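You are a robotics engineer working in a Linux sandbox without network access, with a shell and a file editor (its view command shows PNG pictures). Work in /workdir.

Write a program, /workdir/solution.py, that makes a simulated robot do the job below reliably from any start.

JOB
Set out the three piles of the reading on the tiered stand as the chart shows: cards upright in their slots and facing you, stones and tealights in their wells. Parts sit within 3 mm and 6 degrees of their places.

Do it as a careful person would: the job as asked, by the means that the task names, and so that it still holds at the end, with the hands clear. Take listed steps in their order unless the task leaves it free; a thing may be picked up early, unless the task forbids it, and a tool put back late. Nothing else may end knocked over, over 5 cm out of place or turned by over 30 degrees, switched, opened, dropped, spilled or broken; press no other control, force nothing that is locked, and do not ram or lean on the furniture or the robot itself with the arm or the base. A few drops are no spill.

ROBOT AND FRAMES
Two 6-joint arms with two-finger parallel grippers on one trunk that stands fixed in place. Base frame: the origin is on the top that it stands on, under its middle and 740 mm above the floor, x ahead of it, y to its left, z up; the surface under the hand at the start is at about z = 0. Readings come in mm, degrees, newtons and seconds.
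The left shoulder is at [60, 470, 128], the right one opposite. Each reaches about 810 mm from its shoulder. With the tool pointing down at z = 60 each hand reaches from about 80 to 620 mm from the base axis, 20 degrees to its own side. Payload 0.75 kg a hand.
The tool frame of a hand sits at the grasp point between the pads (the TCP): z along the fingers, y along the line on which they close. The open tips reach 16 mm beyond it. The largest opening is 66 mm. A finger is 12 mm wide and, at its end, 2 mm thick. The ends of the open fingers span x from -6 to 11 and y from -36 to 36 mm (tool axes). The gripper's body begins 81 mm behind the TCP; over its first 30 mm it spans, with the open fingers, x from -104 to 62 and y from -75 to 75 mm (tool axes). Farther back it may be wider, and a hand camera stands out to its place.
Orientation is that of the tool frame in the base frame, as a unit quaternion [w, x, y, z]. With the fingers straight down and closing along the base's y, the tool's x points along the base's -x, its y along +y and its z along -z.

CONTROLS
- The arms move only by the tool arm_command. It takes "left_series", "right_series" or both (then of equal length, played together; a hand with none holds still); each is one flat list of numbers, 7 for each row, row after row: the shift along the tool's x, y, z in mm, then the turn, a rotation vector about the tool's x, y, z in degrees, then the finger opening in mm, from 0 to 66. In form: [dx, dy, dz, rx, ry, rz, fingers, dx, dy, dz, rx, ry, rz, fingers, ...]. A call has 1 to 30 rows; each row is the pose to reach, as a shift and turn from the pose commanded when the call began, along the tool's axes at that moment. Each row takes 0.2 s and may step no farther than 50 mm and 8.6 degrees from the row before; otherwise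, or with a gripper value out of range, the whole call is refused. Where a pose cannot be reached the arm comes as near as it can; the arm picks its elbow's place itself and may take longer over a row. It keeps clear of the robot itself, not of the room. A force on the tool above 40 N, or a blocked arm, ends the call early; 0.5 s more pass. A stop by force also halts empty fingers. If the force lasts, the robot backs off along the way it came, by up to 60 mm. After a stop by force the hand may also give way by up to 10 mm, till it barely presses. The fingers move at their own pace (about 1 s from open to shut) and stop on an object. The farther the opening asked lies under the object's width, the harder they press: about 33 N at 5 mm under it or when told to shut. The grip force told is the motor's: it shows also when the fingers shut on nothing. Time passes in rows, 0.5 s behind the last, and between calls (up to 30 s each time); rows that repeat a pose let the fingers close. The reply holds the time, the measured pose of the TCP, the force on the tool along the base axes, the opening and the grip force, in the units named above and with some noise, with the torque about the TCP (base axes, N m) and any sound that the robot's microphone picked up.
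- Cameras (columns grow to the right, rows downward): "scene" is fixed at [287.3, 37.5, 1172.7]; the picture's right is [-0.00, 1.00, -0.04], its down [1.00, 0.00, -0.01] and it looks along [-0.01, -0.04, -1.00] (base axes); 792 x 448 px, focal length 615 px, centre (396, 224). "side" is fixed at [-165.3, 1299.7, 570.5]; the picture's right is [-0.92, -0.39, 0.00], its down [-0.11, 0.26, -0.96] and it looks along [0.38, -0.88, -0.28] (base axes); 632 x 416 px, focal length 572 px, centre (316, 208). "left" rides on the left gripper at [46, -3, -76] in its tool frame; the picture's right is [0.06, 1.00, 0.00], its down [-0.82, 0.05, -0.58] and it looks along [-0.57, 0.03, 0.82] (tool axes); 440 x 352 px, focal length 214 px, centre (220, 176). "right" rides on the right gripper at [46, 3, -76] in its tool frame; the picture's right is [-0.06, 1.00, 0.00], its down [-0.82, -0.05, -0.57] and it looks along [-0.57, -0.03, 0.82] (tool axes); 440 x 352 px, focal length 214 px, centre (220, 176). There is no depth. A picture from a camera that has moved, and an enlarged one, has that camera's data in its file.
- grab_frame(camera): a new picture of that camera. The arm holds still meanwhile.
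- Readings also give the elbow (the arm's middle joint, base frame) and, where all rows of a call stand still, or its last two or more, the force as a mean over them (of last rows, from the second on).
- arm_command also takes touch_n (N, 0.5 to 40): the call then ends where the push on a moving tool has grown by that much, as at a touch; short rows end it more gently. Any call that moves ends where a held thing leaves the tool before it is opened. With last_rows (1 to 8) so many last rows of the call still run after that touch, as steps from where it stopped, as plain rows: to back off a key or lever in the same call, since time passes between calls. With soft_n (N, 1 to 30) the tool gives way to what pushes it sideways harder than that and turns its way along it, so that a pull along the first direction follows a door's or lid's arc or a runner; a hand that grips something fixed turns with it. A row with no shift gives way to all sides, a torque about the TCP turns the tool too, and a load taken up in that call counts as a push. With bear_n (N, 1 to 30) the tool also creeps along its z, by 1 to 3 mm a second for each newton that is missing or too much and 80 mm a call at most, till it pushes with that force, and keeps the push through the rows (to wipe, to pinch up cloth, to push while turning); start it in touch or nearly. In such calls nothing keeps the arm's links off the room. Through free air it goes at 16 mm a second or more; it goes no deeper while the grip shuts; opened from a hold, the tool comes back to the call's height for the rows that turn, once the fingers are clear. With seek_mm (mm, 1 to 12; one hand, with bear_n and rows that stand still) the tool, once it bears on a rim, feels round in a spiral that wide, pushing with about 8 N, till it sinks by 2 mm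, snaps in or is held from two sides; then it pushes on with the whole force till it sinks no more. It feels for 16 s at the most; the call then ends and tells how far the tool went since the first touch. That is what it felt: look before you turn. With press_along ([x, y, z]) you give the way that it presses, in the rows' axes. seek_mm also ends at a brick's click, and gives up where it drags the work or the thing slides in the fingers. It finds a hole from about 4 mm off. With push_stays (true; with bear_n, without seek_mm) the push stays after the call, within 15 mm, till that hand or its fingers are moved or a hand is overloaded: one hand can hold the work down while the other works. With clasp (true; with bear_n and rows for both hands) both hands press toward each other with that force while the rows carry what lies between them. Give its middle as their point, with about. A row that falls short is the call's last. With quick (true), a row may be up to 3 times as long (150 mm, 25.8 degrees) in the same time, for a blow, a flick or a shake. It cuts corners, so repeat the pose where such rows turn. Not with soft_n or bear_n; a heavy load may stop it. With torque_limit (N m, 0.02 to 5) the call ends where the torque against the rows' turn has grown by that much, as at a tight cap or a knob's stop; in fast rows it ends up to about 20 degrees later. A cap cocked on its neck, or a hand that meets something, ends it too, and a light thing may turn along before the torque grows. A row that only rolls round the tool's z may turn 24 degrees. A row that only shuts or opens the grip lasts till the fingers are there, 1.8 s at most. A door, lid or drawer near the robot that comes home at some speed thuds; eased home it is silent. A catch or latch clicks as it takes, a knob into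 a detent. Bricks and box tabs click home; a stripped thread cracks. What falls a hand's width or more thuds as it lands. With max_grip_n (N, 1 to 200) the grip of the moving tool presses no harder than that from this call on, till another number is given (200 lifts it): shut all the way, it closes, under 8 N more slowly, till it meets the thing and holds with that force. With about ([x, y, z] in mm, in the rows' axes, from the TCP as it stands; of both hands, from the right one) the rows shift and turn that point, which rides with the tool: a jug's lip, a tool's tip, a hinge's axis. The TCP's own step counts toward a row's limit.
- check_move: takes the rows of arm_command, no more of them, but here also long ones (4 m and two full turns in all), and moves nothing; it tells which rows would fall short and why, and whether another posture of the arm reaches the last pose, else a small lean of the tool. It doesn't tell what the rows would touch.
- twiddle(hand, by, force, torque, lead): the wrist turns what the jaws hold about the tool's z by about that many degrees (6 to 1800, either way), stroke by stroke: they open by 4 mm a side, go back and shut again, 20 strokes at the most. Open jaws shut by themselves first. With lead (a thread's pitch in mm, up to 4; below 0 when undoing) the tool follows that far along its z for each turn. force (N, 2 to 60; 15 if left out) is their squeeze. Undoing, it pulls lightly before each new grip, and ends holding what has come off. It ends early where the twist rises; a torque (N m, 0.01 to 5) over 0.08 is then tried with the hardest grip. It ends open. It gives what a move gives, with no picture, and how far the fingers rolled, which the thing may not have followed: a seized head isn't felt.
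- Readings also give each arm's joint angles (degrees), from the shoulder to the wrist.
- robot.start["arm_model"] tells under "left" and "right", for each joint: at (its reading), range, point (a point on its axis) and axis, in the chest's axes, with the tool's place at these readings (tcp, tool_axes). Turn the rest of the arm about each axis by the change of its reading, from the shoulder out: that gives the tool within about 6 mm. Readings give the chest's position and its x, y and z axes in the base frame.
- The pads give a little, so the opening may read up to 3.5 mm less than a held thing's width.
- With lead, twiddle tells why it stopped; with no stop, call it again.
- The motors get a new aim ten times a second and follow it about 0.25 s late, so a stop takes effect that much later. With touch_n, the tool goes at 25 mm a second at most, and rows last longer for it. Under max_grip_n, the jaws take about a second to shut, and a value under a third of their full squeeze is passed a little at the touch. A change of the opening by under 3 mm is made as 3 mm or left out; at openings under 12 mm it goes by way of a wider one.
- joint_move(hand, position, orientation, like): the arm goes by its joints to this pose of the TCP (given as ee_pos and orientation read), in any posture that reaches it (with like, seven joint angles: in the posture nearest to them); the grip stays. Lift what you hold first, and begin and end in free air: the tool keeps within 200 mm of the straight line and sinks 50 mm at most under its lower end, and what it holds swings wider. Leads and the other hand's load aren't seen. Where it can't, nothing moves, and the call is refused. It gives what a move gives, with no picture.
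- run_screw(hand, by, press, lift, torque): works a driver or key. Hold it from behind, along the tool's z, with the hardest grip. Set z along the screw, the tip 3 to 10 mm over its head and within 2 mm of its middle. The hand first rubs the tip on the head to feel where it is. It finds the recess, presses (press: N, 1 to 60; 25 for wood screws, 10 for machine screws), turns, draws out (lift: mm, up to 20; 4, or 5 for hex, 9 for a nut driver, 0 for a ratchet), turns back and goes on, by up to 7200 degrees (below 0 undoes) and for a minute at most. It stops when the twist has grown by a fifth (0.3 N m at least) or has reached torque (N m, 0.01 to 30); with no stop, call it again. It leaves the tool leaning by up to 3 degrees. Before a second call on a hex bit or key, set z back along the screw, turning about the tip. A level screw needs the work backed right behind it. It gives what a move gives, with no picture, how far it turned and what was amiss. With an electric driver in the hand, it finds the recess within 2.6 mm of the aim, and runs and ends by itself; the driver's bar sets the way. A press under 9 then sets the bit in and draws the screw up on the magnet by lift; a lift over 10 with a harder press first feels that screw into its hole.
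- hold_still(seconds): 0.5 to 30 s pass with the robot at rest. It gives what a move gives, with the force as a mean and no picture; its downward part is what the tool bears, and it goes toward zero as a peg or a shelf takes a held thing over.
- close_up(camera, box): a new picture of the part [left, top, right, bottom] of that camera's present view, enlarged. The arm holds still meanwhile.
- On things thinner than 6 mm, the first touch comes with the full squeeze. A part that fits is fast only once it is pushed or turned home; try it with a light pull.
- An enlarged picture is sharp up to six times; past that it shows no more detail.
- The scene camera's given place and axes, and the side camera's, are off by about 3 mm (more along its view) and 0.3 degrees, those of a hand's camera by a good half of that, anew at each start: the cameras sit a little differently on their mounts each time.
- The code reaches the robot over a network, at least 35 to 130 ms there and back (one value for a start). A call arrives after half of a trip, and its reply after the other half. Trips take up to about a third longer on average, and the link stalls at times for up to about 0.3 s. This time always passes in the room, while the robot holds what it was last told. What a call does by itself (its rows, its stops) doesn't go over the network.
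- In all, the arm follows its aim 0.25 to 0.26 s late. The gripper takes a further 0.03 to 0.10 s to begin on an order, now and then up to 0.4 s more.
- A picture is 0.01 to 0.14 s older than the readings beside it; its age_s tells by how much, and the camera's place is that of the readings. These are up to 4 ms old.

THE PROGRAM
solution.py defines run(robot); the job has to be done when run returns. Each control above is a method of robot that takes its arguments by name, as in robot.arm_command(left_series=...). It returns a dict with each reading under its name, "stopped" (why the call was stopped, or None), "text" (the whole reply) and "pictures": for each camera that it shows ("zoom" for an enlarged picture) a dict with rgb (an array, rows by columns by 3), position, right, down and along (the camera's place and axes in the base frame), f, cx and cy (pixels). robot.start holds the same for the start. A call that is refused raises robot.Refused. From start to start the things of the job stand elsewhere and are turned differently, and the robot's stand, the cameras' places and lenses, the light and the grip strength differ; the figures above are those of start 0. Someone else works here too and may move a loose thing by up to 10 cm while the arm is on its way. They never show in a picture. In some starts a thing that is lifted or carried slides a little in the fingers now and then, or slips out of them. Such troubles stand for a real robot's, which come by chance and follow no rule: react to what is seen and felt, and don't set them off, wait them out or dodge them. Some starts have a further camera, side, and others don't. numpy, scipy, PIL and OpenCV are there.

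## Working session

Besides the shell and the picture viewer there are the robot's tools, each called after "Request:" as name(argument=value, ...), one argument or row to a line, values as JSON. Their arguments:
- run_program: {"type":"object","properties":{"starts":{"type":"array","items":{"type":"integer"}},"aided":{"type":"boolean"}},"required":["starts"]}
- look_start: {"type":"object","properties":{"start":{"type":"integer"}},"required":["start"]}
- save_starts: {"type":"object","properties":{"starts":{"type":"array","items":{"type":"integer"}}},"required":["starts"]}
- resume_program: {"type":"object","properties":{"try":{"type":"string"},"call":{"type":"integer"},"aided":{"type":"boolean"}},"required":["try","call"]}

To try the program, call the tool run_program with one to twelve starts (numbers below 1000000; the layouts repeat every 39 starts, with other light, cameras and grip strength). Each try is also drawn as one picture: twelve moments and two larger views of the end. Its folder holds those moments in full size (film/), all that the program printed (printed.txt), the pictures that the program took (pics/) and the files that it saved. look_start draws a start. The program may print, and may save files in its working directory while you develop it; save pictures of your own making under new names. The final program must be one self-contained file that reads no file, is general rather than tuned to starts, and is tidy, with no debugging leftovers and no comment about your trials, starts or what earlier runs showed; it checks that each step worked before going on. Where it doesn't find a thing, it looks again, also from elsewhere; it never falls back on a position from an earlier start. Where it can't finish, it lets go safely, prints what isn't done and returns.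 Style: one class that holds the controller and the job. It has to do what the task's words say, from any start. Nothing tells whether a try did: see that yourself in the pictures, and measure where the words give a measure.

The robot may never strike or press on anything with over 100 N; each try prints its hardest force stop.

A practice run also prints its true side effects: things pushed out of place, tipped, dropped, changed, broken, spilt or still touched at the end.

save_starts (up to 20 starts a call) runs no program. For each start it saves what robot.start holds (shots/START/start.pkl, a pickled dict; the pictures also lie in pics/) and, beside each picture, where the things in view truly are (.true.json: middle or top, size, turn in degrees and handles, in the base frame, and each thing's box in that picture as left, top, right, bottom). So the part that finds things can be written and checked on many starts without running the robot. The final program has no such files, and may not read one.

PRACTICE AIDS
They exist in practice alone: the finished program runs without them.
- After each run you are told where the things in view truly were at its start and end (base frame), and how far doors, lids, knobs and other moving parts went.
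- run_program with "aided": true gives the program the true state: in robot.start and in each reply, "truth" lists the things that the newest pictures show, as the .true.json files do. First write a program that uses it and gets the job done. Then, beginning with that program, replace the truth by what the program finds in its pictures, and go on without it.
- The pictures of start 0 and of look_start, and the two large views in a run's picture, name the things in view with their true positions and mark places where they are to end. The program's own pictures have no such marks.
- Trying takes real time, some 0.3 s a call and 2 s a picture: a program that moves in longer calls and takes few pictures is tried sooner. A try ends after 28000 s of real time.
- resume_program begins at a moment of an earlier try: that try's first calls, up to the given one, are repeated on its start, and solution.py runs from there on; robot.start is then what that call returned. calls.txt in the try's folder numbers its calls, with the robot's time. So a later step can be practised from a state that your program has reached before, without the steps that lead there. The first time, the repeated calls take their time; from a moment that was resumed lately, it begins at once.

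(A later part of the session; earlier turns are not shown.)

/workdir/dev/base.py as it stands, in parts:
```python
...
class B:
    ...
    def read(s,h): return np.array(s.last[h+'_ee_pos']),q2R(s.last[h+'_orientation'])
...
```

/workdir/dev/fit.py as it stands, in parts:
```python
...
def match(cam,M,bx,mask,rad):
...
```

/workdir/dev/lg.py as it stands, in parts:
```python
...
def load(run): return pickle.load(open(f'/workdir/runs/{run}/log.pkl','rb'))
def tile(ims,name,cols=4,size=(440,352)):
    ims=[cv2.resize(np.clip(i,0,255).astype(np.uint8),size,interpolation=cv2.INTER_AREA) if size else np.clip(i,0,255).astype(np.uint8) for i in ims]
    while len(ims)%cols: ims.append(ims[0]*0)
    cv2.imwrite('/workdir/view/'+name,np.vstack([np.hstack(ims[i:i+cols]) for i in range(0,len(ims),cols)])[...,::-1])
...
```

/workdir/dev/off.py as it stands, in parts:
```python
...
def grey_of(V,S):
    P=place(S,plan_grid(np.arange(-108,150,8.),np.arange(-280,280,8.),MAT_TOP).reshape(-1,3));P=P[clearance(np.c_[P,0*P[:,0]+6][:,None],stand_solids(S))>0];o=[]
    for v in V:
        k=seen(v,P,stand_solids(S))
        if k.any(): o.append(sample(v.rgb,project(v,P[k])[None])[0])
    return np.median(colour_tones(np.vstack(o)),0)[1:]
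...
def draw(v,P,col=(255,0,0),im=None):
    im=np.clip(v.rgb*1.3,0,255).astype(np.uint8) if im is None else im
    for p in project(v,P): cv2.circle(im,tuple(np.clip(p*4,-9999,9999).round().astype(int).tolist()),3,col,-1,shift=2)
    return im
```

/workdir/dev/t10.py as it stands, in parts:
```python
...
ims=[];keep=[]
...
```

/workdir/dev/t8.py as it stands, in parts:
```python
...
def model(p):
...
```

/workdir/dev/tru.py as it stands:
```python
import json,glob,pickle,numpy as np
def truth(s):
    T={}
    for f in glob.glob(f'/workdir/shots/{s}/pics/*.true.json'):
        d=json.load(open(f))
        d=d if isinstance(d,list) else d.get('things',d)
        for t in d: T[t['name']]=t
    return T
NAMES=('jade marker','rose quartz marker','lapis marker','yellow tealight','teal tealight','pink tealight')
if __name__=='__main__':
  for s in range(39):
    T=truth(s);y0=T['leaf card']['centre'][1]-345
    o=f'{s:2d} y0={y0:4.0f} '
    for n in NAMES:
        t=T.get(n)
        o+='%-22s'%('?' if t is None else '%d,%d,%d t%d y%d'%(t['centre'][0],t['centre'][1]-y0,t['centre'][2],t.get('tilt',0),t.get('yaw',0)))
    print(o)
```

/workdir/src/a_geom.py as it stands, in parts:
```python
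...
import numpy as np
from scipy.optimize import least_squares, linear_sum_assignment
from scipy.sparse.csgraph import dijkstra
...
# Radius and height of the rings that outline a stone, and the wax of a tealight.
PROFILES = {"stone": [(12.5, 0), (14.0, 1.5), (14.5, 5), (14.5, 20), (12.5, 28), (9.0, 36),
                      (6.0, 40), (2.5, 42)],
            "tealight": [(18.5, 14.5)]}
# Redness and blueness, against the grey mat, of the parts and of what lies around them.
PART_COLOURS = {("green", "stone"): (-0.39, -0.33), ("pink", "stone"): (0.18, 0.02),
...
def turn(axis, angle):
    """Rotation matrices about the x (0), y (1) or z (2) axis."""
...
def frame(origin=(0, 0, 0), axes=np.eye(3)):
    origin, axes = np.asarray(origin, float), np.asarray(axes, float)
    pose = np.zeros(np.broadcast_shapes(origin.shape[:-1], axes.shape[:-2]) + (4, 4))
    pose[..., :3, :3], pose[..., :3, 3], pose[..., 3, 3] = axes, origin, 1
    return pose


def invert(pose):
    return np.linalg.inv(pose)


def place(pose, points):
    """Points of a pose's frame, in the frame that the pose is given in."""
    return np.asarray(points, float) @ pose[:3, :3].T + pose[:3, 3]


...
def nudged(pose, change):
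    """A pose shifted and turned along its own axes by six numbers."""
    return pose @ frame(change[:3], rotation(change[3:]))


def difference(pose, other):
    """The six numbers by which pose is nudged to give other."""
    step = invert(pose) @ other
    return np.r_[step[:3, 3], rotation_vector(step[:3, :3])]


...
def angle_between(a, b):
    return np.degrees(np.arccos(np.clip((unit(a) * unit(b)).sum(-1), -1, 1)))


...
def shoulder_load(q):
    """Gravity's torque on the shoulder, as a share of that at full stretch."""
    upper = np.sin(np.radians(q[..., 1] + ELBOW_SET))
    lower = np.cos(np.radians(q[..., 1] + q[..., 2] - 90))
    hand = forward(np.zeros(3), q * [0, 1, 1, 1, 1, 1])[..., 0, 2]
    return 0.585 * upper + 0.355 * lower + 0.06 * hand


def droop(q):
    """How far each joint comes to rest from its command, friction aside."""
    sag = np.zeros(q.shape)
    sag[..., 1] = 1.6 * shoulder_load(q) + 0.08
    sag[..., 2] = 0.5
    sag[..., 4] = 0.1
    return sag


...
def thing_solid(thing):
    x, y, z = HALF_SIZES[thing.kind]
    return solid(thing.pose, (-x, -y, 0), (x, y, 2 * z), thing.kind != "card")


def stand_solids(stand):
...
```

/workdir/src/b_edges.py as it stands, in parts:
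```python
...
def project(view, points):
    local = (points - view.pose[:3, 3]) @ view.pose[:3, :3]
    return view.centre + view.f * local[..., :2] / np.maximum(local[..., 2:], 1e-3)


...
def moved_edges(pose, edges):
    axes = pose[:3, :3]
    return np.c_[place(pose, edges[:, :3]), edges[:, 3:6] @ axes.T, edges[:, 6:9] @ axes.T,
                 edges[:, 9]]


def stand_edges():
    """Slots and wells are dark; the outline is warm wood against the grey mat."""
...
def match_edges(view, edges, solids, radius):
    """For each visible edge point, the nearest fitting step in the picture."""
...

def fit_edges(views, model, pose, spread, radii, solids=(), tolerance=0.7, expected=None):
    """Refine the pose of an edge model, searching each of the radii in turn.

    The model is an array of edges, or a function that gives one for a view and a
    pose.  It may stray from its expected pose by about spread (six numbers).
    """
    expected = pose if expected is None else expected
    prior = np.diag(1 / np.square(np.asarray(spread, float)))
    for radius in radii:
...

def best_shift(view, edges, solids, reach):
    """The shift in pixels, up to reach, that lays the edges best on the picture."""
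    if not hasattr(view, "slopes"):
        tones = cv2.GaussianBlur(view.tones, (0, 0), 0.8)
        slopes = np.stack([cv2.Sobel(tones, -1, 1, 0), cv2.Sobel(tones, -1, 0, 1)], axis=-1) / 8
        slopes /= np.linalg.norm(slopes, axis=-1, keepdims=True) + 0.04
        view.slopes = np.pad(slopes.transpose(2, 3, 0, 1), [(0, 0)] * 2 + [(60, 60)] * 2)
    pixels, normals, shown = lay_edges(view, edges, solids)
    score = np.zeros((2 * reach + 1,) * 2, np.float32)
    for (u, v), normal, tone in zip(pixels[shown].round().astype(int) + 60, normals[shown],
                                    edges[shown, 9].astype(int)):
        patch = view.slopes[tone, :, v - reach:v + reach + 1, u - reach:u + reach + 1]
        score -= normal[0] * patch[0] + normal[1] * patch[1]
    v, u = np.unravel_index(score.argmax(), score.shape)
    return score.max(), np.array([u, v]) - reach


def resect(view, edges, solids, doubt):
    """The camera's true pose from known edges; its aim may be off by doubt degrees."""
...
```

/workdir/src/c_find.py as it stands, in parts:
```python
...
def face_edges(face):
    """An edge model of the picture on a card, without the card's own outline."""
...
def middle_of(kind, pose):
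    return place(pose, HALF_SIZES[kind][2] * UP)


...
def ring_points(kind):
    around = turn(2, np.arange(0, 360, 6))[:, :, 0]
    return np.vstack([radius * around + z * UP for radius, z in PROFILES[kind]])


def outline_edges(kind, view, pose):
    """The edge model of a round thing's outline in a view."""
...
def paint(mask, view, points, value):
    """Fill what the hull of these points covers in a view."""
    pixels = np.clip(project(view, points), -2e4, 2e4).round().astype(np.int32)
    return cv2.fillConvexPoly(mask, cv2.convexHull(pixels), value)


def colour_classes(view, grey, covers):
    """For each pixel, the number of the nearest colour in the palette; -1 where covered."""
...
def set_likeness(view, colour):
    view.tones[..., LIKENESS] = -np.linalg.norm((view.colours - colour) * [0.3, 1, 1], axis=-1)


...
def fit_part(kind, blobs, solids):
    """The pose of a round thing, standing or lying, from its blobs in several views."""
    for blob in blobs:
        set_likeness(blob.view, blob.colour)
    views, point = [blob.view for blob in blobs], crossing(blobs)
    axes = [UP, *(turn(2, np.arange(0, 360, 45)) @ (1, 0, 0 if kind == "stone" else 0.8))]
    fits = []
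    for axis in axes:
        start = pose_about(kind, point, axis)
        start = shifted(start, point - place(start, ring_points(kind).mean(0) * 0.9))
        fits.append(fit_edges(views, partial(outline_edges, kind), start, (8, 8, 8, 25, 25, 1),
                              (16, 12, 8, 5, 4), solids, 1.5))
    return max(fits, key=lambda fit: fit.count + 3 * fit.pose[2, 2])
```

```bash
cd /workdir; python3 - <<'E'
s=open('src/a_geom.py').read()
a=s.index('PROFILES = ');b=s.index('# Redness')
s=s[:a]+'''PROFILES = {"stone": [(13.1, 0), (14.1, 1.5), (14.4, 6), (14.6, 14), (14.6, 21), (13.4, 27),
                      (12.1, 32), (9.0, 37), (6.3, 40.5), (3.5, 42)],
            "tealight": [(18.2, 14.3)]}
'''+s[b:]
s=s.replace('''def droop(q):''','''def joint_loads(q):
    """Gravity's torque on each joint, as a share of its most, less its usual share."""
    roll, pitch = np.radians(q[..., 3]), np.radians(q[..., 4])
    dip = np.radians(q[..., 1] + q[..., 2] - 90)
    loads = np.zeros(q.shape)
    loads[..., 1] = shoulder_load(q) - 0.7
    loads[..., 2] = np.cos(dip) - 0.8
    loads[..., 3] = -np.cos(dip) * np.sin(roll) * np.sin(pitch)
    loads[..., 4] = np.cos(dip) * np.cos(roll) * np.cos(pitch) - np.sin(dip) * np.sin(pitch)
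    return loads


def droop(q):''')
open('src/a_geom.py','w').write(s)

s=open('src/b_edges.py').read()
a=s.index('def fit_edges');b=s.index('def best_shift')
s=s[:a]+'''def fit_edges(views, model, pose, spread, radii, solids=(), tolerance=0.7, aim=1e-3):
    """Refine the pose of an edge model, searching each of the radii in turn.

    The model is an array of edges, or a function that gives one for a view and a
    pose.  The pose may be off by about spread (six numbers), each camera's aim by
    about aim degrees.
    """
    first, views = pose, [Record(**vars(view)) for view in views]
    spread = np.r_[spread, np.repeat([np.radians(aim) * view.f for view in views], 2)]
    prior, shifts = np.diag(1 / spread ** 2), np.zeros(2 * len(views))
    for radius in radii:
        edges = [model(view, pose) if callable(model) else model for view in views]
        matches = [match_edges(view, moved_edges(pose, own), solids, radius)
                   for view, own in zip(views, edges)]
        weights = np.concatenate([match.weights for match in matches])
        normals = block_diag(*[match.normals for match in matches])

        def misses(at):
            return np.concatenate([
                ((project(view, place(at, own[match.index, :3])) - match.pixels)
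                 * match.normals).sum(1) for view, own, match in zip(views, edges, matches)])

        for _ in range(4):
            miss = misses(pose)
            slopes = np.transpose([misses(nudged(pose, d)) - miss for d in 0.01 * np.eye(6)])
            slopes = np.hstack([slopes / 0.01, normals])
            scale = max(0.6 * tolerance, radius / 4)
            trust = 2 * weights / tolerance ** 2 / (1 + (miss / scale) ** 2) ** 2
            information = slopes.T @ (slopes * trust[:, None])
            pull = slopes.T @ (trust * miss) + prior @ np.r_[difference(first, pose), shifts]
            step = -np.linalg.solve(information + prior, pull)
            pose, shifts = nudged(pose, step[:6]), shifts + step[6:]
            for view, shift in zip(views, step[6:].reshape(-1, 2)):
                view.centre = view.centre + shift
    good = (weights > 0.3) & (np.abs(miss) < tolerance)
    return Record(pose=pose, information=information[:6, :6], count=good.sum(),
                  share=good.sum() / max(len(good), 1))


'''+s[b:]
open('src/b_edges.py','w').write(s)
s=open('src/a_geom.py').read()
s=s.replace('from scipy.optimize','from scipy.linalg import block_diag\nfrom scipy.optimize')
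open('src/a_geom.py','w').write(s)
s=open('src/c_find.py').read()
s=s.replace("(16, 12, 8, 5, 4), solids, 1.5))","(16, 12, 8, 5, 4), solids, 1.2, aim=0.25))")
open('src/c_find.py','w').write(s)
E
python3 dev/t10.py | cut -c1-60
cat > dev/t12.py <<'E'
exec(open('/workdir/dev/off.py').read())
D,V=views('014_start4');S=D['stand'];G={c:grey_of([v for v in V[:15] if v.camera==c],S) for c in('left','right')};ims=[]
faces=pickle.load(open('/workdir/dev/faces.pkl','rb'))
for i,v in enumerate(V):
    if v.tag.split(' ')[0] not in('hover','above','off'): continue
    name=v.tag.split(' ',1)[1];T=[Record(**t) for t in v.l['things']];t=[t for t in T if t.name==name][0];A=v.l['arms'];h=[a for a in A if a['held']]
    own=not h or A[v.camera=='right'] is h[0];sol=stand_solids(S)+[thing_solid(x) for x in T if x is not t]
    p=h[0]['tool']@invert(h[0]['grip']) if h else t.pose;o=f'{i} {v.tag[:12]} {v.f:.0f} {"own" if own else "obs"}'
    if v.f<220 and 'above' not in v.tag:
        r=resect(v,moved_edges(S,stand_edges()),sol+[thing_solid(Record(kind=t.kind,pose=p))],1);corr=r.pose@invert(v.pose);o+=f' res {r.count} {r.share:.2f} {place(corr,p[:3,3])-p[:3,3]}'
    if t.kind!='card' and own:
        colour_classes(v,G[v.camera],[]);P=place(p,ring_points(t.kind));m=paint(np.zeros(v.rgb.shape[:2],np.uint8),v,P.mean(0)+.6*(P-P.mean(0)),1)>0
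        set_likeness(v,np.median(v.colours[m],0))
        if h: ax=h[0]['tool'][:3,1];p=frame(p[:3,3],np.c_[np.cross(ax,p[:3,2]),ax,p[:3,2]])
        f=fit_edges([v],partial(outline_edges,t.kind),p,(3,1,3,1,6,1) if h else(2,2,1,2,2,1),np.array([10,6,4,3])*(v.f/400)**.7,sol,1.2)
        print(o,f.count,round(f.share,2),f.pose[:3,3]-p[:3,3],'ang %.1f'%angle_between(f.pose[:3,2],p[:3,2]))
        if h and v.f>220: ims.append(draw(v,place(f.pose,outline_edges(t.kind,v,f.pose)[:,:3])))
    elif t.kind=='card' and not own:
        if v.f>220: v.pose=corr@v.pose
        else: v.pose=r.pose
        E=face_edges(faces[name[:-5]]);E[:,0]=-.5;sc,sh=best_shift(v,moved_edges(p,E),sol,15)
        f=fit_edges([v],E,p,(2,4,4,3,.5,.7),(8,5,3,2,2),sol,.9)
        print(o,sh,f.count,round(f.share,2),'mid',middle_of('card',f.pose)-S[:3,3]+[291,0,0],difference(p,f.pose))
        if v.f>220: ims.append(draw(v,place(f.pose,E[:,:3])))
tile(ims,'a.png')
E
python3 dev/t12.py
```

```text
jade  2 59 0.49 [ 0.35 -0.89 -1.38] ang 2.4 [np.float64(0.39
rose  2 101 0.84 [-0.31 -0.43  1.3 ] ang 1.0 [np.float64(0.2
lapis 2 111 0.92 [ 0.78 -0.33  0.29] ang 0.6 [np.float64(0.5
yello 2 120 1.0 [ 0.31 -0.33 -0.22] ang 0.2 [np.float64(0.13
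teal  2 120 1.0 [ 1.41  0.61 -1.81] ang 0.7 [np.float64(0.06
pink  2 120 1.0 [0.56 0.32 0.86] ang 49.0 [np.float64(0.14),
jade  2 108 0.9 [-2.17 -0.55 -2.44] ang 4.8 [np.float64(0.06
rose  2 120 1.0 [-0.67 -0.19  0.56] ang 1.0 [np.float64(0.24
lapis 2 113 0.94 [ 0.29 -0.45 -0.65] ang 174.7 [np.float64(0
yello 2 120 1.0 [-0.39 -0.1  -1.1 ] ang 1.3 [np.float64(0.18
teal  2 120 1.0 [-1.79  0.6  -1.36] ang 0.8 [np.float64(0.16
pink  2 120 1.0 [-0.62 -0.1  -0.23] ang 0.2 [np.float64(0.19
jade  1 45 0.75 [-0.26 -0.25  0.5 ] ang 3.2 [np.float64(0.02
rose  2 117 0.98 [ 0.03 -1.26 -0.04] ang 176.7 [np.float64(0
lapis 2 110 0.92 [-0.35 -0.56 -1.07] ang 1.0 [np.float64(0.5
yello 2 120 1.0 [-0.68 -0.83  0.08] ang 0.6 [np.float64(0.18
teal  2 120 1.0 [-0.11  0.67 -1.44] ang 0.7 [np.float64(0.16
pink  2 120 1.0 [0.16 0.69 0.93] ang 0.2 [np.float64(0.19), 
15 above rose q 214 own 60 1.0 [-0.14  0.16  0.46] ang 0.3
16 above rose q 579 own 54 0.9 [-0.15 -0.43 -0.63] ang 0.1
21 hover rose q 214 own res 57 0.69 [ 0.45 -0.1   0.3 ] 38 0.97 [ 0.08  0.57 -0.84] ang 1.9
22 hover rose q 579 own 31 0.97 [ 0.34 -0.23 -2.07] ang 1.8
25 off rose qua 214 own res 116 0.83 [-0.04  0.16  0.85] 35 0.88 [ 0.31 -0.26  0.95] ang 1.0
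26 off rose qua 579 own 41 1.0 [ 0.34 -0.45  0.59] ang 0.4
27 above yellow 214 own 55 0.92 [ 0.2   0.12 -1.3 ] ang 1.3
28 above yellow 579 own 59 0.98 [0.25 0.19 0.91] ang 0.5
33 hover yellow 214 own res 52 0.69 [ 0.03 -0.29 -0.42] 49 0.94 [ 0.2   0.21 -0.29] ang 0.8
34 hover yellow 579 own 44 1.0 [0.08 0.46 0.95] ang 0.2
37 off yellow t 214 own res 80 0.90 [0.4  0.38 0.09] 59 0.98 [ 0.73 -0.93 -0.74] ang 0.6
38 off yellow t 579 own 59 0.98 [ 0.49 -0.66  1.96] ang 0.6
39 above teal t 214 own 52 0.87 [-0.05  1.15 -2.12] ang 2.1
40 above teal t 506 own 60 1.0 [-0.18  0.98 -0.08] ang 0.5
45 hover teal t 214 own res 24 0.53 [ 0.81 -0.47 -0.66] 37 0.74 [-0.32  0.02  1.91] ang 2.7
46 hover teal t 506 own 33 0.73 [-0.09  1.05  1.59] ang 5.4
49 off teal tea 214 own res 68 0.62 [ 0.61 -0.75 -0.05] 27 0.45 [-1.01 -0.67  0.28] ang 0.5
50 off teal tea 506 own 60 1.0 [0.26 0.73 1.84] ang 0.7
51 above jade m 214 own 46 0.77 [ 0.3   2.19 -0.85] ang 1.7
52 above jade m 506 own 32 0.55 [ 0.2   1.75 -1.49] ang 1.4
57 hover jade m 214 own res 17 0.61 [-0.44 -0.21 -0.52] 10 0.24 [-0.65 -1.6   0.42] ang 0.9
58 hover jade m 506 own 7 0.25 [-1.24 -2.84  3.1 ] ang 2.5
61 off jade mar 214 own res 33 0.60 [0.29 0.08 0.08] 31 0.84 [-0.01 -1.11  0.5 ] ang 0.1
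62 off jade mar 506 own 30 0.81 [ 0.42 -0.4   0.18] ang 0.8
71 hover moon c 214 obs res 42 0.82 [ 0.11  0.67 -0.91] [ 0 -2] 294 0.8 mid [372.84 117.02 158.06] [-0.73 -0.99 -1.73  0.01  0.42  0.32]
72 hover moon c 395 obs [ 0 -3] 164 0.45 mid [371.18 117.86 159.16] [-2.48  0.06 -0.64  0.19  0.49  0.89]
83 hover flame  214 obs res 34 0.64 [-0.34 -0.6  -0.65] [-1  1] 292 0.78 mid [374.04   0.02 159.21] [ 1.52 -0.35 -0.08 -0.22  0.48 -0.35]
84 hover flame  372 obs [-2  1] 179 0.48 mid [373.9   -0.26 158.95] [ 1.29 -0.59 -0.34 -0.2   0.54 -0.13]
95 hover sun ca 214 obs res 100 0.62 [ 1.88  0.29 -2.16] [0 0] 340 0.91 mid [332.51  -1.76 133.79] [ 1.65 -1.67 -0.52 -0.04  0.43  0.  ]
96 hover sun ca 376 obs [0 1] 231 0.62 mid [332.36  -1.64 133.67] [ 1.47 -1.62 -0.63 -0.1   0.45 -0.31]
107 hover river  214 obs res 62 0.72 [-0.42  0.43 -2.39] [1 0] 337 0.85 mid [291.28 119.59 108.52] [ 2.19  2.93 -1.87 -0.06  0.11 -0.21]
108 hover river  388 obs [1 0] 269 0.67 mid [291.78 120.03 108.16] [ 2.59  3.3  -2.23 -0.11  0.19 -0.08]
```

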